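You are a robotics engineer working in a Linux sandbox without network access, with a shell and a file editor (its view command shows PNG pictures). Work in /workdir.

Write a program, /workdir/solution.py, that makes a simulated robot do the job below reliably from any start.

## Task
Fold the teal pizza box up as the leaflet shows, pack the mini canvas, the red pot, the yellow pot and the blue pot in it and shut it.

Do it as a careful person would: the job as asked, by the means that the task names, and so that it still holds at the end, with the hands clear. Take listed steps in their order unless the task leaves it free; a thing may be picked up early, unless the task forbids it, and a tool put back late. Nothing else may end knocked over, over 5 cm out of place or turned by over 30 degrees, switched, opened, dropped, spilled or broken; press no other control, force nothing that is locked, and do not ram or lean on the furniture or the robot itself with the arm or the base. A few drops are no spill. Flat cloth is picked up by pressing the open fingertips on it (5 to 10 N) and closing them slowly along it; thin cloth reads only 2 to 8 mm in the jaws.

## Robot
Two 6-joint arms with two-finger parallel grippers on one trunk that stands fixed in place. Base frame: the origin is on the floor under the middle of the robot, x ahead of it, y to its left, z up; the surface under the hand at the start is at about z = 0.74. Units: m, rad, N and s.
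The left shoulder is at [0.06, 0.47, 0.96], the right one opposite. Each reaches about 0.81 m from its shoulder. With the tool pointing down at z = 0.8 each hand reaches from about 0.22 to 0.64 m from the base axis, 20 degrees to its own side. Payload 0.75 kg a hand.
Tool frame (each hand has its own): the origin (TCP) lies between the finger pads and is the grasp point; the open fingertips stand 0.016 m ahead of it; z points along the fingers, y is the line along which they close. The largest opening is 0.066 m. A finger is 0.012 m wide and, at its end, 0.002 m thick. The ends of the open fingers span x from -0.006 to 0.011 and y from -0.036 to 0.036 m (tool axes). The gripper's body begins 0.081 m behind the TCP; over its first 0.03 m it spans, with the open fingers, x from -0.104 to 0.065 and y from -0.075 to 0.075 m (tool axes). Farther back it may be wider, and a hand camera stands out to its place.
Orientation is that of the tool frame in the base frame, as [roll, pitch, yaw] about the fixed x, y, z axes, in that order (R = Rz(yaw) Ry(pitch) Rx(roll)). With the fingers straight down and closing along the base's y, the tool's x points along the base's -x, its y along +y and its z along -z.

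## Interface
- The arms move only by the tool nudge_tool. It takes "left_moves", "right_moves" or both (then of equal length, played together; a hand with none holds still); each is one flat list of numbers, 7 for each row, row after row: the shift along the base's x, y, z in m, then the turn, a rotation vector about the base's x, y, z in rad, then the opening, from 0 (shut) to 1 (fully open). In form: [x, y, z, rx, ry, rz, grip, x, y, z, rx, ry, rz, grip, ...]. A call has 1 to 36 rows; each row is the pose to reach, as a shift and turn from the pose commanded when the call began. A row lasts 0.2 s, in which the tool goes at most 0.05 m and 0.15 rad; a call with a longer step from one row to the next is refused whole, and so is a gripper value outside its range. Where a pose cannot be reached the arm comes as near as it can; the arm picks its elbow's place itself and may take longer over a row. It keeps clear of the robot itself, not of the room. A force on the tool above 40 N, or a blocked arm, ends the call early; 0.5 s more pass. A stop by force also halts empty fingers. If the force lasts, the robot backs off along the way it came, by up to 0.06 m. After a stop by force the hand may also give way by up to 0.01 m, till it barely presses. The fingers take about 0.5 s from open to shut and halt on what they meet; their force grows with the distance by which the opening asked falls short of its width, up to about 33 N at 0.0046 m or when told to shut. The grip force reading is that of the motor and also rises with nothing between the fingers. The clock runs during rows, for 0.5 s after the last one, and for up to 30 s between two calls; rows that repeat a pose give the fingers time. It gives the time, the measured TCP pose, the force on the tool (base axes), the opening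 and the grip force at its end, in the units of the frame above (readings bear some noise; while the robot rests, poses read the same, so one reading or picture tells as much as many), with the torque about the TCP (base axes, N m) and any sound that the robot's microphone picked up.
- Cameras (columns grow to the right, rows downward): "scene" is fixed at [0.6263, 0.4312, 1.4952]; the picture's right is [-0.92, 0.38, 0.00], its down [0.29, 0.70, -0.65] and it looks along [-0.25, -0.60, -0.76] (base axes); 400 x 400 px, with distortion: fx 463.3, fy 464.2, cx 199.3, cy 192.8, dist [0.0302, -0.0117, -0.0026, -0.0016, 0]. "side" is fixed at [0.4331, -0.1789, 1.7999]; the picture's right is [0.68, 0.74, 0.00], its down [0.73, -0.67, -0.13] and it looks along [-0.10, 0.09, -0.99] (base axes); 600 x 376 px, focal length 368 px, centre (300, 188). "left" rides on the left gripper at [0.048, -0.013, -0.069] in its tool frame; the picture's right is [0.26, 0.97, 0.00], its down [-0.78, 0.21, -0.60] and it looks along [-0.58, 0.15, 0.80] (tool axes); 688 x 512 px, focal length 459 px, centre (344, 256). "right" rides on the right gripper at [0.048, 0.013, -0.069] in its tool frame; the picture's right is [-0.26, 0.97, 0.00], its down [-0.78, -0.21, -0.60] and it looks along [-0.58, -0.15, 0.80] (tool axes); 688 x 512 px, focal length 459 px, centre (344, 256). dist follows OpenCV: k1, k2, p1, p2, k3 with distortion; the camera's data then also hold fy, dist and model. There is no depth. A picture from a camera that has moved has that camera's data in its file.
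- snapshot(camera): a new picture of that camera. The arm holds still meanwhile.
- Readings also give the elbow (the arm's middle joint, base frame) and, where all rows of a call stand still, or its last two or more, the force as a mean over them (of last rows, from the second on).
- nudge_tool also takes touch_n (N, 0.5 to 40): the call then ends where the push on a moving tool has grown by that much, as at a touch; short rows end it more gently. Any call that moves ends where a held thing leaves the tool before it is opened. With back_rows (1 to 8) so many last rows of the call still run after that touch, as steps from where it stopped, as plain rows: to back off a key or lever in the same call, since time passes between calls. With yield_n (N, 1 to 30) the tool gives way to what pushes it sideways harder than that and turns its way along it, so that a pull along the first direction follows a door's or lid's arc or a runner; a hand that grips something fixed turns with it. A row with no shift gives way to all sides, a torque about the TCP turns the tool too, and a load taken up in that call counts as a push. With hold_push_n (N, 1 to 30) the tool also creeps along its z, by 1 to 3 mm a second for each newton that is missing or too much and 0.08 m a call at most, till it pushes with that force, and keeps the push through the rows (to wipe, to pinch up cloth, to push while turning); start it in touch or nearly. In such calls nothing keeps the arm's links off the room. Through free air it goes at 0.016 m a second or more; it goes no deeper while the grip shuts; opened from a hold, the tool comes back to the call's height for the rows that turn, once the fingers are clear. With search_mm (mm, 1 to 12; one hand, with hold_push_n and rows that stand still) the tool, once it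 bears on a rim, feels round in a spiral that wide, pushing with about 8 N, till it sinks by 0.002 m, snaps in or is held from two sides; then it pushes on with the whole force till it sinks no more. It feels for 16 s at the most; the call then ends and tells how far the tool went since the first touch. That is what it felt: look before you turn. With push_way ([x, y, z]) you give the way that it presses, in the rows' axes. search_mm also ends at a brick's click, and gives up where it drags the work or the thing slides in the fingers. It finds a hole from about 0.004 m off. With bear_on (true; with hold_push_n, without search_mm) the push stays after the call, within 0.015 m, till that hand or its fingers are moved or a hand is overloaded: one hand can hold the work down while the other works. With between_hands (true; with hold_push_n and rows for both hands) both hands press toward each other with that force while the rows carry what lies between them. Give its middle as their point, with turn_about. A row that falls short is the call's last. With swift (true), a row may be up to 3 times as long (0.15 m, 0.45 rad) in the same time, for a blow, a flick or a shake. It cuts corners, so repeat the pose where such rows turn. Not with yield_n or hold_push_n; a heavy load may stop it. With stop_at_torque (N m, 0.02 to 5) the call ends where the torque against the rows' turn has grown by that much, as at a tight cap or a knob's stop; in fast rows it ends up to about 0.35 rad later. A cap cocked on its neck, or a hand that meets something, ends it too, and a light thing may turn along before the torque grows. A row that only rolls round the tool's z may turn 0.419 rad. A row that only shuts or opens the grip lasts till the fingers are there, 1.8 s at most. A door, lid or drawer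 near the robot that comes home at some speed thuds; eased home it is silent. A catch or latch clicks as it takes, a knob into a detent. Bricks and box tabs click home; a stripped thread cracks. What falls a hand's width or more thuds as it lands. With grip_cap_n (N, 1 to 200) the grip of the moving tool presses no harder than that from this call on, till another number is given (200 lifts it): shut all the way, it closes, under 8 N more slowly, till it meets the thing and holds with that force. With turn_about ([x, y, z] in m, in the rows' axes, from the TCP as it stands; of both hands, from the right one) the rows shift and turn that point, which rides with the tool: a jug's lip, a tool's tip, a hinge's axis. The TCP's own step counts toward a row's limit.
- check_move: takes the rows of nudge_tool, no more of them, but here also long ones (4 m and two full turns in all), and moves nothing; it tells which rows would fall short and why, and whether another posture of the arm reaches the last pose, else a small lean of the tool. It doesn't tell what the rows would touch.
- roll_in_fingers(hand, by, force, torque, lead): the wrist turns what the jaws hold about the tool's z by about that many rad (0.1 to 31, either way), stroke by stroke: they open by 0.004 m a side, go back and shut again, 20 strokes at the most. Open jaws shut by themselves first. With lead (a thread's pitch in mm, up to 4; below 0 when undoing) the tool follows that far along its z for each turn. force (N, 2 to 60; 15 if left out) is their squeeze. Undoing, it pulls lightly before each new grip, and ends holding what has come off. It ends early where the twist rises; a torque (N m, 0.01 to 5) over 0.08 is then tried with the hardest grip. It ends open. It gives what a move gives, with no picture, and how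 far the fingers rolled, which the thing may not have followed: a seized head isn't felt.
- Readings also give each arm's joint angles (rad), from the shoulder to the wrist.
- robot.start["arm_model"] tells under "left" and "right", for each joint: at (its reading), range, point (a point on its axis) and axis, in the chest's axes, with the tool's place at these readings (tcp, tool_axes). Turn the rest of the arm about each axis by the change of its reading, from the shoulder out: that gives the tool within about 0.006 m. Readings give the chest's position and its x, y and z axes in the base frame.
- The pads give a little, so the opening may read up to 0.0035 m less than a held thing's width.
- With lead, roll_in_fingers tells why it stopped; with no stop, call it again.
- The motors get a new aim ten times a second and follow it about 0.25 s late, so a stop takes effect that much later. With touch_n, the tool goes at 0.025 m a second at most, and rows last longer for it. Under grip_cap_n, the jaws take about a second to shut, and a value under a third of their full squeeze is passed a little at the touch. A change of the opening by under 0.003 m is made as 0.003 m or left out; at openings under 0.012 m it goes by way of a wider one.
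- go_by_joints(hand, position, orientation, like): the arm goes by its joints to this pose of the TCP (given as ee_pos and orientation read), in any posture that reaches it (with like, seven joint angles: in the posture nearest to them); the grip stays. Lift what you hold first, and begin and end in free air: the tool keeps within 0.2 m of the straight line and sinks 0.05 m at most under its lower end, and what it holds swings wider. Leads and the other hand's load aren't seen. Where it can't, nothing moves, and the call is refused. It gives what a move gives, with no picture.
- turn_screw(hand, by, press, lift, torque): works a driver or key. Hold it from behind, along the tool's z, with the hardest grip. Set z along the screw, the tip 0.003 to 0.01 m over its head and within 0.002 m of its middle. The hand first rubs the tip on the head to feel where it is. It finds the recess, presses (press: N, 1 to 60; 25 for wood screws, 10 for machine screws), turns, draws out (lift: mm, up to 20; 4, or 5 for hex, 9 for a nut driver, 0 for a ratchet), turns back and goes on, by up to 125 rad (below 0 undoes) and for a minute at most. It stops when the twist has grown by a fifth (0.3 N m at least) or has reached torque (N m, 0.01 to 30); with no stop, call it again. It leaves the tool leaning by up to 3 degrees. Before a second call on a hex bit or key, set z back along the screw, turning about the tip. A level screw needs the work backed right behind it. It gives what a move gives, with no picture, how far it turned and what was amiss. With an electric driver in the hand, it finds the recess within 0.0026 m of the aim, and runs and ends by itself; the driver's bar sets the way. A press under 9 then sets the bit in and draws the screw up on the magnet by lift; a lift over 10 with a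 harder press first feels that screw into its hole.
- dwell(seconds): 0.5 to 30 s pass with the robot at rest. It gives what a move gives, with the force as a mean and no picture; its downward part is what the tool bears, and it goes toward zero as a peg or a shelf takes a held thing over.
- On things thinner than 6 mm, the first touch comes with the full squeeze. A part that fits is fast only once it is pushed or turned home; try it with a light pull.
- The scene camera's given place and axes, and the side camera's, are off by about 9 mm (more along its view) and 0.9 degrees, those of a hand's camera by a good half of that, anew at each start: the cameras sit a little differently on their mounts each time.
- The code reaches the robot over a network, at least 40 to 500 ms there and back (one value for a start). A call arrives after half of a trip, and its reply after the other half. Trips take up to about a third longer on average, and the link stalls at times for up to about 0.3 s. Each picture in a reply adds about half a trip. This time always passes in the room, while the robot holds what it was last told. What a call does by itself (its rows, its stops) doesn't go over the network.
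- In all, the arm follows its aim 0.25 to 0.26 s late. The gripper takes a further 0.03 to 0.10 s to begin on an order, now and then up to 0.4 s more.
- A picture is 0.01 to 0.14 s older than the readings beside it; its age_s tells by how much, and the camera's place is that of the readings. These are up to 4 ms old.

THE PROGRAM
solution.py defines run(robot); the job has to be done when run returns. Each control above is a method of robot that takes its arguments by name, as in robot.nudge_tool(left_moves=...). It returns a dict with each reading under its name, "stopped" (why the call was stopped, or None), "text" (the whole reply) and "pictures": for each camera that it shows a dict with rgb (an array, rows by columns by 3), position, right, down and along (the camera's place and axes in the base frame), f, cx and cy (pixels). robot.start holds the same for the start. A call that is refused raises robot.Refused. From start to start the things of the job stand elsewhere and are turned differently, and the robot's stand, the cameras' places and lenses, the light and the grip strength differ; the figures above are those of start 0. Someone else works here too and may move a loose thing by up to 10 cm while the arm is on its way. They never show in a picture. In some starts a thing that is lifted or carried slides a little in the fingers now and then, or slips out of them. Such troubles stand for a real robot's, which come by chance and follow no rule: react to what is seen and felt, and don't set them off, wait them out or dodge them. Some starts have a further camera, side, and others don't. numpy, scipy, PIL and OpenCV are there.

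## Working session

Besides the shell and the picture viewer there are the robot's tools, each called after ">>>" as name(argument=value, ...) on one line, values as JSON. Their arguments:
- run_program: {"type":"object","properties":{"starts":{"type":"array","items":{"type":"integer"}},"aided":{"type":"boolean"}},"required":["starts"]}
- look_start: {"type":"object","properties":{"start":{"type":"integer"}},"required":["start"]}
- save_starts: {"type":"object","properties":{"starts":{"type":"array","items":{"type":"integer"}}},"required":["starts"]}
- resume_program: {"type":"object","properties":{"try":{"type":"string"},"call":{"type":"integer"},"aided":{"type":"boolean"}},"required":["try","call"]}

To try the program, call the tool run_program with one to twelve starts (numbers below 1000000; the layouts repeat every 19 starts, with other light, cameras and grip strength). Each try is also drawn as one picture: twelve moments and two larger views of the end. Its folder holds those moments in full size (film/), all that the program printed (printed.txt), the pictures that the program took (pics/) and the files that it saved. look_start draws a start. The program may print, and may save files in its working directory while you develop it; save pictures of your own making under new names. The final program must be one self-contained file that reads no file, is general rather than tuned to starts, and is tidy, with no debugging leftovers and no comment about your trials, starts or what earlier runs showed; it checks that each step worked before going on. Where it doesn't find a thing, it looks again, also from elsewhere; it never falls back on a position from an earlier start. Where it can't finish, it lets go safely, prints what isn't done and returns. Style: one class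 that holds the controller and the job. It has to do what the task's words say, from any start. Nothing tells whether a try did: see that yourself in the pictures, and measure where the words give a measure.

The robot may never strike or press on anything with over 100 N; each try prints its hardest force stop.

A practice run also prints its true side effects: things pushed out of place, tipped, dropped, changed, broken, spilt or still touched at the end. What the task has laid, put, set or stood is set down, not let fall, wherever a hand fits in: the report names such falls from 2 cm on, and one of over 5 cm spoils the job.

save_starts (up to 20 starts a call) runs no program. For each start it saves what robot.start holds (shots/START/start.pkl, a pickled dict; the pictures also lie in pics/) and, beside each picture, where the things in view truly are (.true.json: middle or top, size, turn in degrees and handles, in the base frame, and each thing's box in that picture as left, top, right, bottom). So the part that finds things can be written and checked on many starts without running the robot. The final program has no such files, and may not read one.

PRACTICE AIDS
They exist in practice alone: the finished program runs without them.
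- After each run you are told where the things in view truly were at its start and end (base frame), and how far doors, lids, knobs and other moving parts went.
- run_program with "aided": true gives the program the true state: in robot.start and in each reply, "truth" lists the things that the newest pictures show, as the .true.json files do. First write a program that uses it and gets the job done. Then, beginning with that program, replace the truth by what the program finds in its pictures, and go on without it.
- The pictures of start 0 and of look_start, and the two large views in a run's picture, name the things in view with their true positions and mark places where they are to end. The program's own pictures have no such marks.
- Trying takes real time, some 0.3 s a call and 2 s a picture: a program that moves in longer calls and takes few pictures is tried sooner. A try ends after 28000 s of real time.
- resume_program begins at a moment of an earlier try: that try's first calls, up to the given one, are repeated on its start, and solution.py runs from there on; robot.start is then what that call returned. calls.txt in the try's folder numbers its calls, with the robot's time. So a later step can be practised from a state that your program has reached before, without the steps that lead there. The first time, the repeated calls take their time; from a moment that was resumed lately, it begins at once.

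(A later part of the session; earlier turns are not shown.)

```bash
cd /workdir && cat lg.sh && ls runs/093_start1030 && cat runs/093_start1030/printed.txt | tail -20 && tail -70 runs/093_start1030/calls.txt | cut -c1-260
```

```text
#!/bin/sh
# lg.sh rundir from to [pattern]
grep -v "peer\|rise" runs/$1*/log.txt | awk -v a=$2 -v b=$3 '$1>=a && $1<=b' | grep -E "${4:-.}" | sed -E 's/ (Rs|Ls|Rfe|Lfe)=(8[5-9]|9[0-9])//g; s/ (fw|top|iw)=(8[7-9]|9[0-2])//g; s/ (Rbe|Lbe)=(-[0-9]+|88|89|90)//g; s/   m / /; s/ +/ /g; s/\[ /[/g; s/_front_wall//' | cut -c1-${W:-150}
calls.txt
film
film.png
pics
printed.txt
solution.py
Stopped at shutting the box: stopped in row 2 (right hand): the force on the tool passed its limit at 40 N (the readings are from after the stop); the commanded pose is now the measured one. Not done: shutting the box.
766 1428.2 s nudge_tool
767 1429.7 s nudge_tool
768 1431.2 s nudge_tool
769 1432.7 s nudge_tool
770 1435.6 s nudge_tool
771 1436.9 s nudge_tool
772 1438.2 s nudge_tool
773 1439.3 s nudge_tool
774 1442.0 s nudge_tool
775 1443.6 s nudge_tool
776 1444.9 s nudge_tool
777 1446.0 s nudge_tool
778 1448.3 s nudge_tool
779 1449.8 s nudge_tool
780 1450.6 s nudge_tool
781 1450.8 s snapshot
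782 1453.0 s nudge_tool
783 1453.8 s nudge_tool
784 1454.0 s snapshot
785 1459.5 s nudge_tool
786 1461.1 s nudge_tool
787 1462.2 s nudge_tool
788 1464.3 s nudge_tool
789 1464.5 s snapshot
790 1466.5 s nudge_tool
791 1467.4 s nudge_tool
792 1467.5 s snapshot
793 1468.7 s nudge_tool
794 1470.6 s nudge_tool
795 1472.8 s nudge_tool
796 1473.6 s nudge_tool
797 1473.8 s snapshot
798 1482.2 s nudge_tool
799 1483.5 s nudge_tool
800 1484.3 s nudge_tool
801 1486.6 s nudge_tool
802 1488.7 s nudge_tool
803 1491.8 s nudge_tool
804 1494.1 s nudge_tool
805 1495.8 s nudge_tool
806 1497.3 s nudge_tool
807 1498.2 s nudge_tool
808 1498.4 s snapshot
809 1501.0 s nudge_tool
810 1501.9 s nudge_tool
811 1502.1 s snapshot
812 1504.0 s nudge_tool
813 1505.5 s nudge_tool
814 1508.8 s nudge_tool
815 1511.4 s nudge_tool
816 1514.2 s nudge_tool
817 1516.4 s nudge_tool
818 1522.5 s nudge_tool
819 1524.6 s nudge_tool
820 1526.7 s nudge_tool
821 1528.0 s nudge_tool
822 1529.3 s nudge_tool
823 1531.2 s nudge_tool
824 1532.5 s nudge_tool
825 1533.9 s nudge_tool
826 1535.5 s nudge_tool
827 1536.8 s nudge_tool
828 1538.0 s nudge_tool
829 1538.9 s go_by_joints
830 1541.4 s nudge_tool
831 1542.7 s nudge_tool
832 1544.0 s nudge_tool
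833 1545.1 s nudge_tool
834 1546.0 s go_by_joints
835 1548.7 s nudge_tool
```

```bash
cd /workdir && cat src/g_end.py
```

```text
    # --------------------------------------------------------------------------- packing

    def packed(self, name, pose):
        """Whether a thing lies in the box, clear of where the wings and the flap will go."""
        return abs(carry(np.linalg.inv(box_pose(self.mean)) @ pose, THINGS[name].points)[:, :2]).max() < 76

    def berths(self, name):
        """The free places for a thing in the box; its own is the best."""
        box, turn = box_pose(self.mean), self.box_place()[2]
        for offset in product(range(-96, 97, 8), repeat=2):
            pose = box @ shift((*np.add(BERTHS[name], offset), 2 * HALF_CARD))
            points = carry(pose, THINGS[name].points)
            if self.packed(name, pose @ shift(np.sign([*BERTHS[name], 0]) * 4)) and gap(points, self.obstacles) > 6:
                for hand, look in product(SIDE, (90, 105)):
                    yield Target(6 * length(offset), hand, pose[:3, 3], turn - SIDE[hand] * look)

    def watch_box(self):
        self.disturb(3, 1)
        self.inspect(('left', 0, 0, 90, 110))

    def place_for_packing(self, place):
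        """Slide the open box to a place, with what it holds."""
        self.take_box()
        contents = {name: np.linalg.inv(box_pose(self.mean)) @ pose
                    for name, pose in self.places.items() if self.packed(name, pose)}
        self.carry_box(place)
        self.drop_front()
        self.inspect(('right', 0, 120, -120, 190), ('left', 0, -40, 130, 150))
        self.places.update({name: box_pose(self.mean) @ pose for name, pose in contents.items()})

    def pack(self, name):
        """Put a thing in the box. If the box itself bars the way to the thing, it is drawn aside.

        If the thing is still hemmed in, its nearest neighbour goes in before the next attempt.
        """
        def distance(place):
            return length((self.box_place() - place)[:2])

        for place in sorted((FOR_PACKING, DRAWN_ASIDE), key=distance):
            if self.arms['left'].busy or distance(place) > 40:
                self.place_for_packing(place)
            self.watch_box()
            if self.bring(name, self.packed, self.berths, self.watch_box):
                return
        neighbours = {other: length((pose - self.places[name])[:3, 3]) for other, pose in self.places.items()
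                      if other != name and not self.packed(other, pose)}
        if neighbours:
            self.bring(min(neighbours, key=neighbours.get), self.packed, self.berths, self.watch_box)
        raise Setback(f'the {name} is not in the box')

    def lid_finger(self, angle, push=0, room=0):
        """The aim at which a right finger bears on the outside of the lid, with the lid so far up."""
        reach = np.interp(angle, (20, 45, 70, 90, 110, 130), (162, 158, 150, 130, 100, 85))
        lean = np.interp(angle, (45, 70, 90, 110, 130), (58, 50, 38, 30, 25))
        wall = about(END_HINGE * Y + HALF_CARD * Z, X, min(angle, 90))
        lid = wall @ about((END_HINGE + WALL) * Y + HALF_CARD * Z, X, max(angle - 90, 0))
        point = carry(lid, (0, END_HINGE + WALL + reach, HALF_CARD - 2 - room))
        return self.finger_at(point, tool(180, lean, 90), -Y, np.interp(angle, (95, 130), (OPEN, 0)),
                              force=push * lid[:3, 2])

    def flap_finger(self, y, height, lean=44, push=0, press=0):
        """The aim at which the shut left fingers point at the flap from the front."""
        return self.at((0, y, height), tool(180, lean, 270), 0, force=(0, push, -press))

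    def bring_lid_over(self):
        """Push the lid over with the right hand while the left fingers lie on the front wall."""
        ajar = self.lid_angle() > 100
        self.park('right')
        self.glide('left', self.flap_finger(-135, 80, 56))
        self.move('left', self.flap_finger(-73, 61, 56), self.flap_finger(-73, 52, 56, press=7), step=10)
        self.arms['left'].busy, self.suspicions = True, LID_STATES
        if ajar:
            self.glide('right', self.lid_finger(130, room=60))
        else:
            self.glide('right', self.finger_at((0, 331, 202), tool(180, 45, 90), -Y, OPEN))
            self.move('right', self.finger_at((0, 356, 97), tool(180, 58, 90), -Y, OPEN), self.lid_finger(20))
            self.move('right', *(self.lid_finger(angle, 1) for angle in (45, 70, 90, 110)), step=12)
        self.move('right', self.lid_finger(130, 1), self.lid_finger(148, 2), step=12)
        self.move('left', self.flap_finger(-75, 57, 56), self.flap_finger(-122, 76, 56), step=15)

    def lid_is_propped(self):
        """Whether the flap stands on the front wall and keeps the lid from going down."""
        return carry(np.linalg.inv(self.frame), self.tip('right')[:3, 3])[2] > 69

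    def tuck_flap(self):
        """Push the flap in by its edge, and let it slide down the finger into the box."""
        for y, height, angle, push in ((-108, 82, 156, 2), (-91, 80, 156, 2), (-65, 58, 157, 2), (-70, 58, 168, 3),
                                       (-80, 58, 175, 5)):
            self.move_both({'left': [self.flap_finger(y, height, push=1)], 'right': [self.lid_finger(angle, push)]},
                           step=6)
        for y in (-70, -60, -50):
            if self.lid_is_propped():
                self.move('left', self.flap_finger(y, 58, push=2), step=5, wait=2)
        propped = self.lid_is_propped()
        self.move('left', self.flap_finger(-110, 64), self.flap_finger(-140, 90), step=10)
        self.arms['left'].busy = False
        if propped:
            raise Setback('the flap has not gone in')

    def shut(self):
        self.slacken(LID_CREASES, 4)
        self.inspect(('right', 0, 90, -120, 170), ('left', 0, -80, 130, 130))
        if self.lid_angle() < 100:
            self.grab_front()
            self.carry_box(FOR_LID)
            self.drop_front()
            self.inspect(('right', 0, 150, -120, 200), ('left', 0, -60, 130, 140))
        if self.lid_angle() < 165:
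            self.bring_lid_over()
            self.tuck_flap()
        else:
            self.park('left')
            self.glide('right', self.lid_finger(165, room=50))
        self.suspicions = LID_STATES
        self.move('right', self.lid_finger(180, 10), step=5, wait=2)
        self.pause(7)
        self.move('right', self.lid_finger(180, room=2), self.lid_finger(180, room=60), step=10)
        self.expect({'back wall': 89, 'lid': 92, 'flap': 86}, 3)
        self.disturb(8, 3)
        self.inspect(('right', 0, 0, -120, 180), ('left', 0, -40, 110, 150))
        if self.lid_angle() < 172:
            raise Setback('the lid is not shut')

    # --------------------------------------------------------------------------- the job

    def let_go(self):
        """Set down what the hands hold, open them and take them away."""
        for hand in sorted(SIDE, key=lambda hand: self.arms[hand].busy):
            arm = self.arms[hand]
            moves = [lambda: self.move(hand, arm.unload, step=12)] if arm.unload else []
            moves += [lambda: self.move(hand, Aim(self.tip(hand), min(self.width(hand) + 16, OPEN)), wait=2),
                      lambda: self.move(hand, Aim(self.goal(hand) @ shift(-45 * Z)), step=15),
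                      lambda: self.park(hand)]
            for move in moves:
                with suppress(Setback):
                    move()
            arm.busy, arm.unload = False, None
        self.assume(LEVEL, (TABLE, 0, 0), (0.3, 0.1, 0.1))

    def steps(self):
        yield 'finding the blank', self.find_blank
        for hand in ('right', 'left'):
            yield f'sighting the {hand} arm', partial(self.calibrate, hand)
        yield 'finding the things', self.find_things
        yield 'making room', self.clear_workplace
        yield 'raising the sides', self.fold_sides
        yield 'turning the front ears in', self.fold_front_ears
        yield 'locking the front wall', self.fold_front_wall
        yield 'turning the back ears in', self.fold_back_ears
        yield 'raising the lid', self.raise_lid
        yield 'folding the wings', self.fold_wings
        yield 'folding the flap', self.fold_flap
        for name in THINGS:
            yield f'packing the {name}', partial(self.pack, name)
        yield 'shutting the box', self.shut

    def attempt(self, step):
        """Do a step; after a setback let go and try again. Gives the last setback if it fails."""
        for _ in range(4):
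            try:
                return step()
            except Setback as setback:
                trouble = setback
                self.let_go()
                self.disturb(8, 4)
                self.slacken([name for name in CREASE if abs(self.angle(name)) > 10], 3)
        return trouble

    def run(self):
        steps = list(self.steps())
        for done, (title, step) in enumerate(steps):
            trouble = self.attempt(step)
            if trouble:
                print(f'Stopped at {title}: {trouble}. Not done: {", ".join(name for name, _ in steps[done:])}.')
                return
        for hand in SIDE:
            with suppress(Setback):
                self.park(hand)
        print('The box is folded, packed and shut.')


def run(robot):
    PizzaBoxJob(robot).run()
```

View /workdir/runs/093_start1030/film.png

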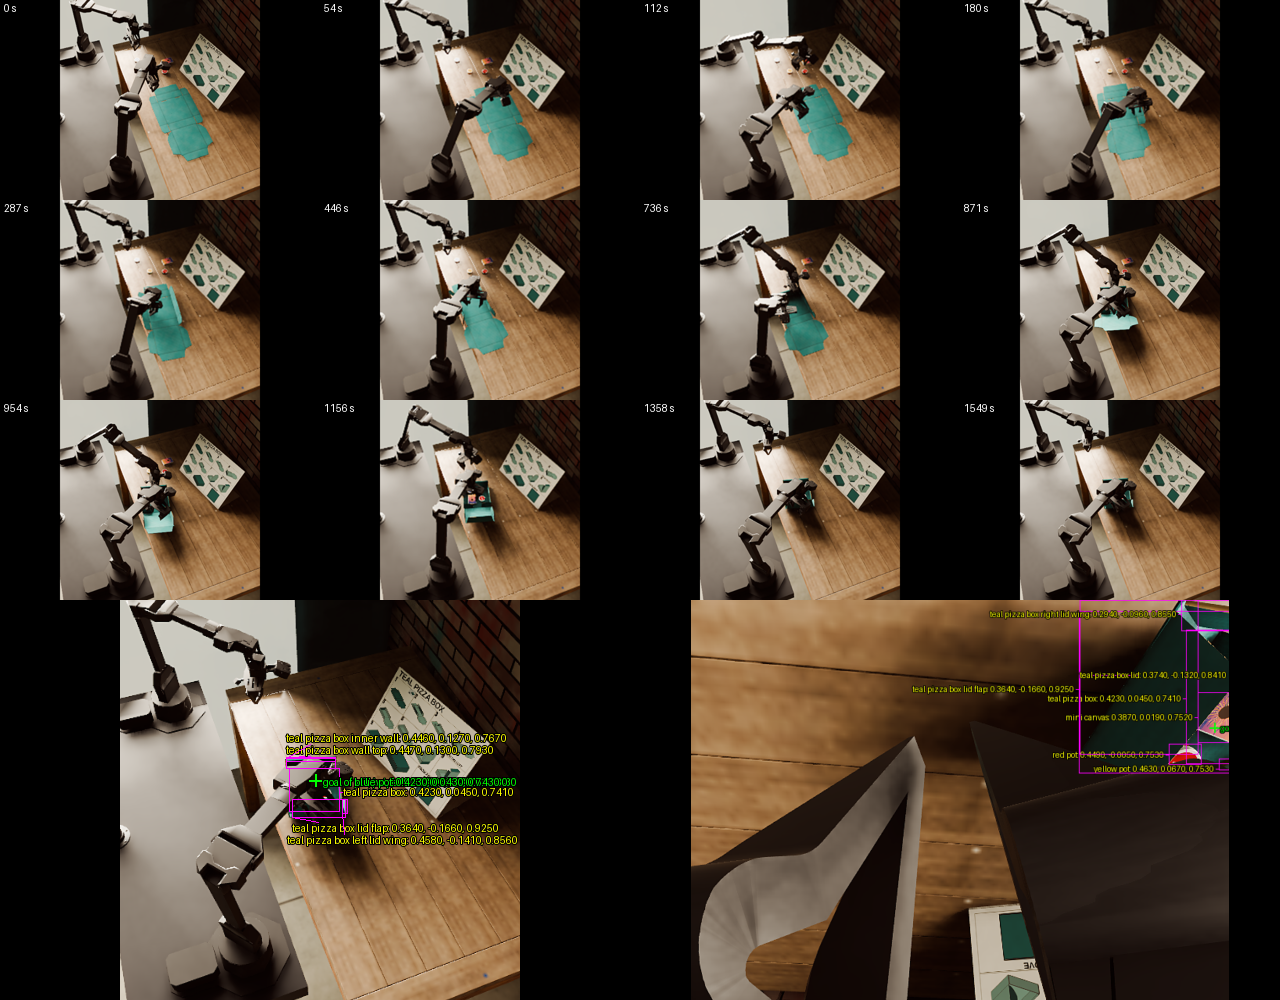

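```bash
cd /workdir && cat src/b_ctrl.py
```

```text
class PizzaBoxJob:
    """The controller of the two arms, their eyes and the job."""

    def __init__(self, robot):
        self.robot = robot
        self.reading = robot.start
        self.sounds = ''
        self.mean = np.zeros(STATE_SIZE)
        self.cov = np.zeros((STATE_SIZE, STATE_SIZE))
        for camera, place in ERRORS.items():
            arm = [0.03] * 6 + [3] * 3 + [5] * 3 + [0.5] * 3
            self.assume(place, 0, arm if camera in SIDE else [9, 9, 16, 0.9, 0.9, 0.9])
        self.frame = np.eye(4)
        self.arms = {hand: SimpleNamespace(opening=OPEN, busy=False, unload=None, sighted=False, backdrop=-1.0)
                     for hand in SIDE}
        for hand in SIDE:
            self.lose_track(hand)
        self.places, self.first_places, self.outlooks = {}, [], cycle(OUTLOOKS)
        self.suspicions, self.last_eye, self.front_x = [], None, 0
        self.obstacles = self.walls = np.zeros((0, 3))

    # --------------------------------------------------------------------------- controller

    def call(self, control, **arguments):
        """Use one of the robot's controls and keep its readings and sounds."""
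        try:
            reply = getattr(self.robot, control)(**arguments)
        except self.robot.Refused as refusal:
            raise Setback(f'{control} was refused: {refusal}') from None
        if 'left_ee_pos' in reply:
            self.reading = reply
        self.sounds += ' '.join(re.findall(r'heard:.*', reply['text']))
        return reply

    def joints(self, hand):
        return np.delete(self.reading[f'{hand}_joint angles'], 2)

    def width(self, hand):
        return self.reading[f'{hand}_opening'] * 1000

    def squeeze(self, hand):
        return self.reading[f'{hand}_finger_force']

    def tcp(self, hand, joints, states):
        """Where the TCP truly is at these joint readings."""
        errors = states[..., ERRORS[hand]]
        return shift(errors[..., 6:9]) @ arm_frames(hand, joints + errors[..., :6])[-1]

    def tip(self, hand):
        """Where the tip frame is now."""
        return self.tcp(hand, self.joints(hand), self.mean) @ TIP

    def goal(self, hand):
        """Where the tip frame was last sent."""
        return self.tcp(hand, self.arms[hand].joints, self.mean) @ TIP

    def posture(self, hand, pose, margin=0.0):
        """The joint readings that bring the tip frame to a pose, or None."""
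        errors = self.mean[ERRORS[hand]]
        joints = arm_joints(hand, shift(-errors[6:9]) @ pose @ np.linalg.inv(TIP))
        if joints is None:
            return None
        joints = joints - errors[:6]
        inside = (joints > JOINT_LOW + margin).all() and (joints < JOINT_HIGH - margin).all()
        return joints if inside else None

    def reaches(self, hand, *poses):
        return all(self.posture(hand, pose, 0.04) is not None for pose in poses)

    def need_posture(self, hand, pose):
        joints = self.posture(hand, pose)
        if joints is None:
            raise Setback(f'the {hand} hand does not reach {pose[:3, 3].round()}')
        return joints

    def unloaded(self, hand, joints):
        """The command under which the joints rest at these readings."""
        return arm_frames(hand, joints + joint_lag(hand, joints)[0])[-1]

    def lose_track(self, hand):
        """Carry on from the readings: at the start and after any stop the command isn't known."""
        arm = self.arms[hand]
        arm.joints = self.joints(hand)
        arm.sent = self.unloaded(hand, arm.joints)
        arm.sense, arm.bias, arm.wrench = np.zeros((3, 6))
        arm.adrift = True

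    def anchor(self, hand):
        """In free air, set the command outright so that it is known again."""
        arm = self.arms[hand]
        tcp = self.unloaded(hand, arm.joints)
        self.call('go_by_joints', hand=hand, position=(tcp[:3, 3] / 1000).tolist(),
                  orientation=Rotation.from_matrix(tcp[:3, :3]).as_euler('xyz').tolist(),
                  like=np.insert(arm.joints, 2, 0).tolist())
        arm.sent, arm.adrift = tcp, False
        arm.sense, arm.bias = np.zeros((2, 6))

    def command(self, hand, joints, opening, wrench):
        """The row that takes the soft joints to these readings, against friction and load."""
        arm = self.arms[hand]
        travel = joints - arm.joints
        sense = np.clip(arm.sense + travel / 0.001, -1, 1)
        arm.bias = arm.bias * np.exp(-abs(travel) / 0.05) * (sense * arm.sense > 0)
        arm.joints, arm.sense, arm.opening, arm.wrench = joints, sense, opening, wrench
        lag, friction = joint_lag(hand, joints, wrench)
        return arm_frames(hand, joints + lag + friction * sense + arm.bias)[-1], opening

    def send(self, rows, loaded=False, **options):
        """Play rows of (TCP command, opening). Only a loaded hand minds a slip from its grip."""
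        count = len(next(iter(rows.values())))
        done = restarts = 0
        while done < count:
            batch, ends = self.batch({hand: rows[hand][done:] for hand in rows})
            moves = {}
            for hand, part in batch.items():
                steps = [(*difference(self.arms[hand].sent, pose), opening) for pose, opening in part]
                moves[f'{hand}_moves'] = np.ravel(
                    [(*offset / 1000, *np.radians(turn), np.clip(opening / OPEN, 0, 1))
                     for offset, turn, opening in steps]).tolist()
            reply = self.call('nudge_tool', **moves, **options)
            stopped = reply['stopped'] or ' '.join(re.findall(r'.*out of reach.*', reply['text']))
            if not stopped:
                for hand, part in batch.items():
                    self.arms[hand].sent = part[-1][0]
                done += ends[-1]
            elif 'held thing' in stopped and not loaded and restarts < 8:
                for hand, arm in self.arms.items():
                    wanted, arm.sent, arm.adrift = arm.sent, self.unloaded(hand, self.joints(hand)), True
                    if hand not in rows:
                        self.send({hand: [(wanted, arm.opening)]})
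                row = re.search(r'row (\d+)', stopped)
                done += max(ends[min(int(row.group(1)), len(ends)) - 1] - 1, 0) if row else 0
                restarts += 1
            else:
                for hand in SIDE:
                    self.lose_track(hand)
                raise Setback(stopped)

    def batch(self, rows):
        """As many of the rows as go in one call, long steps split; and how many each completes."""
        batch, ends = {hand: [] for hand in rows}, []
        last = {hand: self.arms[hand].sent for hand in rows}
        for done, row in enumerate(zip(*rows.values())):
            steps = [difference(last[hand], pose) for hand, (pose, _) in zip(rows, row)]
            parts = int(max(max(length(offset) / 48, length(turn) / 8.4) for offset, turn in steps)) + 1
            for hand, (pose, opening) in zip(rows, row):
                batch[hand] += [(between(last[hand], pose, k / parts), opening) for k in range(1, parts + 1)]
                last[hand] = pose
            ends += [done] * (parts - 1) + [done + 1]
            if len(ends) >= 36:
                break
        return {hand: part[:36] for hand, part in batch.items()}, ends[:36]

    def move_both(self, ways, step=25, turn=6, wait=0, **options):
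        """Take hands through their aims together, along straight lines, so far in each row."""
        tracks = {hand: [] for hand in ways}
        last = {hand: Aim(self.goal(hand), self.arms[hand].opening, self.arms[hand].wrench) for hand in ways}
        for aims in zip(*ways.values()):
            aims = {hand: aim if aim.opening is not None else aim._replace(opening=last[hand].opening)
                    for hand, aim in zip(ways, aims)}
            count = 1
            for hand, aim in aims.items():
                offset, twist = difference(last[hand].pose, aim.pose)
                count = max(count, length(offset) / step, length(twist) / turn,
                            abs(aim.opening - last[hand].opening) / 23,
                            length(aim.wrench[:3] - last[hand].wrench[:3]) / 3)
            count = int(np.ceil(count - 1e-6))
            for hand, aim in aims.items():
                start = last[hand]
                for part in np.arange(1, count + 1) / count:
                    tracks[hand].append((self.need_posture(hand, between(start.pose, aim.pose, part)),
                                         start.opening + (aim.opening - start.opening) * part,
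                                         start.wrench + (aim.wrench - start.wrench) * part))
            last = aims
        self.send({hand: [self.command(hand, *point) for point in track + track[-1:] * wait]
                   for hand, track in tracks.items()}, **options)

    def move(self, hand, *aims, **options):
        self.move_both({hand: aims}, **options)

    def glide(self, hand, aim):
        """Go to an aim through free air, turning each joint evenly; over the box if it is in the way."""
        arm = self.arms[hand]
        if arm.adrift:
            self.anchor(hand)
        opening = arm.opening if aim.opening is None else aim.opening
        ends = self.goal(hand), aim.pose
        box, tracks = self.box_points(), []
        for height in (0, 130, 200, 270, 340):
            lifted = [self.posture(hand, shift((TABLE + height - pose[2, 3]) * Z) @ pose)
                      for pose in ends if pose[2, 3] < TABLE + height]
            stops = [arm.joints, *(joints for joints in lifted if joints is not None),
                     self.need_posture(hand, aim.pose)]
            track = np.vstack([np.linspace(start, end, int(abs(end - start).max() / 0.1) + 2)[1:]
                               for start, end in zip(stops, stops[1:])])
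            seen = carry(np.linalg.inv(self.tcp(hand, track, self.mean) @ TIP), box)
            tracks.append((within_hand(seen, OPEN, 18).sum(), track))
        track = min(tracks, key=lambda option: option[0])[1]
        self.send({hand: [self.command(hand, joints, opening, aim.wrench) for joints in track]})

    def settle(self, *hands):
        """Make up what the joints still lack to their goal."""
        rows = {}
        for hand in hands:
            arm = self.arms[hand]
            if length(difference(self.tip(hand), self.goal(hand))[0]) > 1.2:
                lack = arm.joints - self.joints(hand)
                far, behind = abs(lack) > 0.0015, lack * arm.sense > 0.9 * abs(lack)
                arm.bias = np.where(far, np.where(behind, arm.bias + lack, 0), arm.bias)
                arm.sense = np.where(far, np.sign(lack), arm.sense)
                rows[hand] = [self.command(hand, arm.joints, arm.opening, arm.wrench)]
        if rows:
            self.send(rows)

    def rise(self, hand, height, opening=None, **options):
        """Ease off and go straight up, till the tips are at least so high over the table."""
        pose = self.goal(hand)
        self.move(hand, Aim(shift(4 * Z) @ pose, opening),
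                  Aim(shift(max(TABLE + height - pose[2, 3], 4) * Z) @ pose), **options)

    def pause(self, seconds):
        self.call('dwell', seconds=seconds)

    def at(self, point, turn, opening=None, force=(0, 0, 0), torque=(0, 0, 0)):
        """An aim that is given in the working frame."""
        axes = self.frame[:3, :3]
        return Aim(self.frame @ shift(point) @ turn, opening, np.r_[axes @ force, axes @ torque])

    def finger_at(self, point, turn, toward, opening, grip=None, **load):
        """An aim that puts the end of one finger, the one lying that way, on a point."""
        offset = np.sign(turn[:3, 1] @ toward) * turn[:3, 1] * opening / 2
        return self.at(point - offset, turn, opening if grip is None else grip, **load)

    def leaning(self, hand, points, look, limit=40):
        """The most upright turn of the tool with which the tips reach all these points, or None."""
        behind = bearing(SHOULDER[hand] - np.mean(points, 0))
        for lean in range(0, limit + 1, 5):
            turn = tool(look, lean, behind)
            if self.reaches(hand, *(shift(points) @ turn)):
                return turn
        return None
```

```bash
cd /workdir && cat stub.py; echo ------; cat exp.py; echo ------; cat full.py; echo; ls; grep -v nudge_tool runs/093_start1030/calls.txt | tail -40 | tr '\n' ';'; echo; grep -v nudge_tool runs/093_start1032/calls.txt | tail -40| tr '\n' ';'; echo;  grep -v nudge_tool runs/093_start1035/calls.txt | tail -20| tr '\n' ';'
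```

```text
import os,sys,re; sys.path.insert(0,'/workdir')
os.environ['OMP_NUM_THREADS']=os.environ['OPENBLAS_NUM_THREADS']='1'
import exp
def run(robot): getattr(exp,'e'+re.search(r'start(\d+)',os.getcwd()).group(1))(robot)
------
from jd import *
cv2.setNumThreads(1)
def forced(robot,st):
    n=int([l for l in open(f'/workdir/runs/089_start{st}/log.txt') if ' STEP 12 ' in l][0].split()[0])
    s=Dev(robot,(89,st,n)); real=s.bring; left=[1]
    def bring(*a):
        if left: left.pop(); return False
        return real(*a)
    s.bring=bring; s.keep=lambda: None; s.go(13,99,3)
def e182(robot): forced(robot,182)
def e1020(robot): Dev(robot).go(0,99,tries=4)
------
import os,sys; sys.path.insert(0,'/workdir')
os.environ['OMP_NUM_THREADS']=os.environ['OPENBLAS_NUM_THREADS']='1'
from jd import *
cv2.setNumThreads(1)
def run(robot): Dev(robot).go(0,99,tries=3)

__pycache__
cal.py
cal17.py
chk.py
cover.py
cv2data.py
cv2ev.py
cvdata.py
cvev.py
darkev.py
dev0.py
dev1.py
dev2.py
dev3.py
dev4.py
dev5.py
dev6.py
e1.py
ed.py
err.py
exp.py
far.py
fing.py
fitfing.py
flatfit.py
fric.py
full.py
jd.py
job.py
lg.sh
ls.py
mc.py
mcd.py
mk.sh
mock.py
mos.py
pics
plan.py
pot1000.py
potdata.py
potev.py
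potev2.py
potev3.py
potev4.py
potv.py
reach.py
rep.py
runs
shots
solution.py
src
start0
stub.py
sv.py
t.py
t2.py
t3.py
top.py
ut.py
v
vv.py
565 1076.4 s snapshot;568 1080.5 s snapshot;571 1084.9 s snapshot;573 1086.6 s snapshot;585 1107.2 s snapshot;588 1111.7 s snapshot;591 1115.7 s snapshot;594 1120.6 s snapshot;596 1122.2 s snapshot;608 1142.4 s snapshot;611 1146.9 s snapshot;616 1152.5 s snapshot;619 1156.2 s snapshot;630 1175.3 s snapshot;633 1179.0 s snapshot;662 1233.6 s snapshot;665 1236.9 s snapshot;670 1247.9 s snapshot;673 1251.2 s snapshot;678 1257.6 s snapshot;689 1283.7 s snapshot;692 1287.3 s snapshot;713 1328.9 s go_by_joints;718 1336.1 s go_by_joints;722 1342.8 s snapshot;725 1346.1 s snapshot;730 1358.2 s snapshot;733 1361.2 s snapshot;738 1367.5 s snapshot;749 1392.6 s snapshot;752 1396.3 s snapshot;781 1450.8 s snapshot;784 1454.0 s snapshot;789 1464.5 s snapshot;792 1467.5 s snapshot;797 1473.8 s snapshot;808 1498.4 s snapshot;811 1502.1 s snapshot;829 1538.9 s go_by_joints;834 1546.0 s go_by_joints;
601 1092.0 s snapshot;604 1096.2 s snapshot;607 1100.2 s snapshot;612 1108.5 s snapshot;614 1110.6 s snapshot;628 1136.5 s snapshot;633 1145.4 s snapshot;638 1154.0 s snapshot;641 1158.4 s snapshot;643 1160.6 s snapshot;655 1180.1 s snapshot;658 1184.2 s snapshot;663 1189.5 s snapshot;666 1192.7 s snapshot;677 1211.4 s snapshot;680 1215.0 s snapshot;698 1250.5 s go_by_joints;703 1256.7 s go_by_joints;707 1262.0 s snapshot;710 1265.0 s snapshot;721 1288.4 s snapshot;724 1291.9 s snapshot;742 1327.3 s go_by_joints;747 1333.5 s go_by_joints;751 1338.6 s snapshot;754 1341.5 s snapshot;765 1364.0 s snapshot;768 1367.3 s snapshot;773 1373.8 s snapshot;776 1376.5 s snapshot;781 1382.3 s snapshot;808 1431.7 s snapshot;811 1434.6 s snapshot;816 1444.2 s snapshot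;819 1447.1 s snapshot;824 1453.2 s snapshot;835 1478.3 s snapshot;838 1481.7 s snapshot;856 1516.7 s go_by_joints;861 1523.4 s go_by_joints;
553 1022.8 s snapshot;565 1042.3 s snapshot;568 1046.3 s snapshot;571 1049.9 s snapshot;574 1053.8 s snapshot;576 1055.5 s snapshot;588 1075.2 s snapshot;591 1079.1 s snapshot;594 1082.7 s snapshot;597 1086.7 s snapshot;599 1088.6 s snapshot;611 1104.9 s snapshot;614 1108.7 s snapshot;619 1113.8 s snapshot;622 1116.9 s snapshot;633 1134.5 s snapshot;636 1137.8 s snapshot;653 1179.4 s dwell;659 1189.0 s snapshot;664 1195.6 s snapshot;
```

```bash
cd /workdir && cat jd.py; cat src/a_head.py | sed -n 100,140p; grep -n "FOR_LID\|FOR_PACKING\|DRAWN_ASIDE\|LID_STATES\|LID_CREASES" job.py
```

```text
import sys,pickle,copy,time,glob,traceback
from job import *
import job,ut
SH={'right side':'Rs','left side':'Ls','right front ear':'Rfe','left front ear':'Lfe','right back ear':'Rbe','left back ear':'Lbe','front wall':'fw','wall top':'top','inner wall':'iw','back wall':'bw','lid':'lid','right wing':'Rw','left wing':'Lw','flap':'flap'}
def tname(n): return n.replace('teal pizza box ','').replace('lid wing','wing').replace('lid flap','flap')
class Dev(PizzaBoxJob):
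    def __init__(s,robot,state=None):
        s.t0=time.time(); s.n=0; s.tr={}; s.fresh={}; s.views=[]; s.states={}; s.logf=open('log.txt','w',buffering=1); s.title=''; s.fails=[]
        super().__init__(robot)
        if state:
            S=pickle.load(open(glob.glob(f'/workdir/runs/{state[0]:03d}_start{state[1]}/states.pkl')[0],'rb')); s.__dict__.update(S[state[2]])
        s.upd(robot.start)
    def log(s,*a): print(s.n,*a,file=s.logf)
    def upd(s,r):
        if r.get('truth'): s.fresh={tname(t['name']):t for t in r['truth']}; s.tr.update(s.fresh)
    def call(s,control,**k):
        r=super().call(control,**k); s.n+=1; s.upd(r)
        x=[l[:150] for l in r['text'].split('\n') if 'reach' in l or 'heard' in l or 'short' in l]
        if r.get('stopped') or x: s.log('!!',r.get('stopped'),x)
        return r
    def tb(s):
        t=s.tr.get('teal pizza box')
        return t and np.r_[np.array(t['centre'][:2])*1000,t['yaw'],t['tilt']]
    def truth(s):
        t=s.tb()
        if t is None: return ''
        return f"| {t[0]:.0f},{t[1]:.0f},{t[2]%360:.0f}"+(f' t{t[3]:.0f}' if t[3]>1 else '')+' '+' '.join(f"{v}={s.tr[k]['now']:.0f}" for k,v in SH.items() if k in s.fresh and abs(s.tr[k]['now'])>1.5)
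    def err(s):
        t=s.tb()
        if t is None: return ''
        e=s.box_place()-t[:3]
        return f"e({e[0]:.0f},{e[1]:.0f},{wrap(e[2]):.1f},t{s.mean[BOX][3]-t[3]:.0f}) "+' '.join(f"{v}{s.angle(k)-s.tr[k]['now']:+.0f}" for k,v in SH.items() if k in s.fresh and abs(s.angle(k)-s.tr[k]['now'])>3.5)
    def move_both(s,ways,**k):
        try: super().move_both(ways,**k)
        finally:
            f=sys._getframe(1); f=f.f_back if f.f_code.co_name=='move' else f; I=np.linalg.inv(s.frame); s.keep()
            s.log(f'  m {f.f_code.co_name}:{f.f_lineno}',*(f"{h[0]}{(I@s.tip(h))[:3,3].round().astype(int)} e{(I[:3,:3]@(s.tip(h)-s.goal(h))[:3,3]).round().astype(int)} o{s.width(h):.1f}/{s.squeeze(h):.0f}" for h in SIDE if h in ways or s.arms[h].busy),s.truth())
    def pause(s,t):
        super().pause(t); s.log(f'  m pause:{sys._getframe(1).f_code.co_name}',s.truth())
    def transfer(s,n,p):
        s.log('  T',n,p.hand,p.way[0][:3,3].round(),p.way[-1][:3,3].round(),f'lean {np.degrees(np.arccos(min(1,-p.way[0][2,2]))):.0f}'); super().transfer(n,p)
    def absorb(s,v):
        r=super().absorb(v); s.log(f'  v {len(s.views)-1} {v.camera} {r:.0f}',s.err()); return r
    def spot(s,v,name,near=None):
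        r=super().spot(v,name,near)
        if name in s.tr and (near is not None or r[0]>1): s.log(f'  s {len(s.views)-1} {v.camera} {name} {"near" if near is not None else ""} {r[0]:.1f}',(r[1][:2,3]-np.array(s.tr[name]['centre'][:2])*1000).round())
        return r
    def view(s,camera,reply=None):
        v=super().view(camera,reply); v.n=s.n; p=dict(v.picture)
        s.views.append(dict(camera=camera,jpg=cv2.imencode('.jpg',p.pop('rgb'),[cv2.IMWRITE_JPEG_QUALITY,96])[1],picture=p,joints=getattr(v,'joints',None),opening=getattr(v,'opening',None),truth=copy.deepcopy(s.tr),fresh=list(s.fresh),n=s.n,mean=s.mean.copy(),cov=s.cov.copy(),title=s.title))
        return v
    def keep(s): s.states[s.n]=copy.deepcopy({k:v for k,v in s.__dict__.items() if k not in('robot','views','states','reading','logf','fresh','arms','tr','outlooks','t0')}|dict(arms={h:SimpleNamespace(**dict(vars(a),backdrop=-1.0)) for h,a in s.arms.items()},tr={k:v for k,v in s.tr.items() if k in THINGS or k=='teal pizza box'}))
    def dump(s): pickle.dump(s.views,open('views.pkl','wb')); pickle.dump(s.states,open('states.pkl','wb'))
    def go(s,first=0,last=99,tries=4,pre=None):
        try:
            for k,(title,step) in list(enumerate(s.steps()))[first:last+1]:
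                s.title=title; n=[0]
                def wrapped():
                    n[0]+=1
                    if n[0]>tries: raise KeyboardInterrupt
                    try: (pre if pre and k==first and n[0]==1 else step)()
                    except Setback as e:
                        tb=traceback.extract_tb(e.__traceback__); s.log('SETBACK',e,[f'{f.name}:{f.lineno}' for f in tb[1:] if 'job' in f.filename],s.truth()); s.fails.append(f'{k}:{s.n}:{str(e)[:50]}'); raise
                t=s.attempt(wrapped); s.keep(); s.log(f'STEP {k} {title} t={s.reading["clock"]:.0f} wall={time.time()-s.t0:.0f} cpu={time.process_time():.0f}',s.truth(),s.err())
                if t: print('FAILED',k,end=' '); break
            else:
                for h in SIDE: s.park(h)
        except KeyboardInterrupt: print('FAILED',k,end=' ')
        except Exception: print(traceback.format_exc()[-500:])
        finally: s.dump(); print(s.fails,s.truth())
def load(run,st='*'):
    V=pickle.load(open(glob.glob(f'/workdir/runs/{run:03d}_start{st}/views.pkl')[0],'rb'))
    for v in V: v['picture']['rgb']=cv2.imdecode(v.pop('jpg'),1)
    return V
class Off(PizzaBoxJob):
    "offline replay"
    def __init__(s):
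        class R: start=ut.start(17)
        super().__init__(R)
    def mk(s,d):
        v=SimpleNamespace(camera=d['camera'],picture=d['picture'],teal=tealness(d['picture']['rgb']),card=tealness(d['picture']['rgb'],4),joints=d['joints'],opening=d['opening']); s.mask_robot(v); return v
    def draw(s,v,g=.7):
        im=(255*(v.picture['rgb']/255)**g).astype(np.uint8); pn,e=s.visible_edges(v,s.mean)
        for u in project(v.picture,on_panels(s.panels_in_camera(v,s.mean),pn,e[0])): cv2.circle(im,tuple(np.int32(u*8).tolist()),12,(255,255,0),-1,shift=3)
        if v.camera in SIDE:
            for k in(-1,1): cv2.polylines(im,[np.int32(project(v.picture,carry(s.tip_in_camera(v,s.mean),finger_outline(v.opening,k))))],False,(255,0,255))
        return im
def truebox(T):
    b=ut.boxpose({('teal pizza box '+k if 'teal' not in k else k).replace(' flap',' lid flap'):t for k,t in T.items()}); return np.array([b[0]*1000,b[1]*1000,np.degrees(b[2])])
    """Whether a point, seen from above, lies so far inside a polygon."""
    return cv2.pointPolygonTest(np.float32(polygon), (float(point[0]), float(point[1])), True) >= margin


def laid(place):
    """Pose on the table from x, y and a turn; takes an array of places too."""
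    place = np.asarray(place, float)
    return shift(place * (1, 1, 0) + TABLE * Z) @ spin(Z, place[..., 2])


def gap(points, others):
    """Least distance between two sets of points, seen from above."""
    return cdist(np.atleast_2d(points)[:, :2], others[:, :2]).min(initial=np.inf)


def tool(look, lean=0.0, behind=0.0):
    """Fingers down, the camera looking along `look`, the wrist leaning toward `behind`."""
    return spin(np.cross(Z, heading(behind)), lean) @ spin(Z, look) @ spin(Y, 180)


def jaws(point, pointing, closing):
    """Pose of the tips at a point, from the way the fingers point and the line they close along."""
    pose = shift(point)
    pose[:3, :3] = np.c_[np.cross(closing, pointing), closing, pointing]
    return pose


# ------------------------------------------------------------------------------- the robot

SIDE = {'left': -1, 'right': 1}
OTHER = {'left': 'right', 'right': 'left'}
SHOULDER = {hand: np.array([60.0, -470.0 * side, 960.0]) for hand, side in SIDE.items()}
UPPER_ARM, ELBOW_BEND, FOREARM, WRIST_TO_TCP = 305.8, 0.1956, 300.1, 199.8
JOINT_LOW = np.array([-3.05, -1.81, 0.25, -3.05, 0.05, -3.05])
JOINT_HIGH = np.array([3.05, 1.22, 3.10, 3.05, 2.19, 3.05])
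JOINT_STIFFNESS = np.array([43, 265, 227, 10, 37, 10]) * 1000.0
OPEN, UPRIGHT_REACH, FAR_REACH = 66.0, 600.0, 705.0
TIP = shift((4.0, 0.0, 14.7))
CAMERA_MOUNT = {
    hand: np.array([[-0.2556 * side, -0.7757, -0.5768, 48.0],
                    [0.9668, -0.2050 * side, -0.1527 * side, 12.6 * side],
467:FOR_SIDES, FOR_FRONT, FOR_LID, FOR_PACKING = (400, -70, 168), (370, -30, 180), (390, -10, 165), (410, 20, 165)
469:DRAWN_ASIDE = (360, -70, 165)
492:LID_CREASES = 'back wall', 'lid', 'flap'
493:LID_STATES = [{'back wall': wall, 'lid': lid, 'flap': flap}
1326:                              carry(laid(FOR_PACKING), BESIDE_LID)])
1878:        self.slacken(LID_CREASES, 4)
1914:        self.carry_box(FOR_LID)
1915:        self.carry_box(FOR_LID, np.clip(34 - self.angle('back wall'), 0, 34))
1921:            ways['left'].append(self.lead_box(laid(FOR_LID), tipped * (1 - part)))
1934:        self.carry_box(FOR_LID, np.clip(53 - self.lid_angle(), 0, 30))
1950:        self.carry_box(FOR_LID)
1997:        for place in sorted((FOR_PACKING, DRAWN_ASIDE), key=distance):
2029:        self.arms['left'].busy, self.suspicions = True, LID_STATES
2059:        self.slacken(LID_CREASES, 4)
2063:            self.carry_box(FOR_LID)
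2072:        self.suspicions = LID_STATES
```

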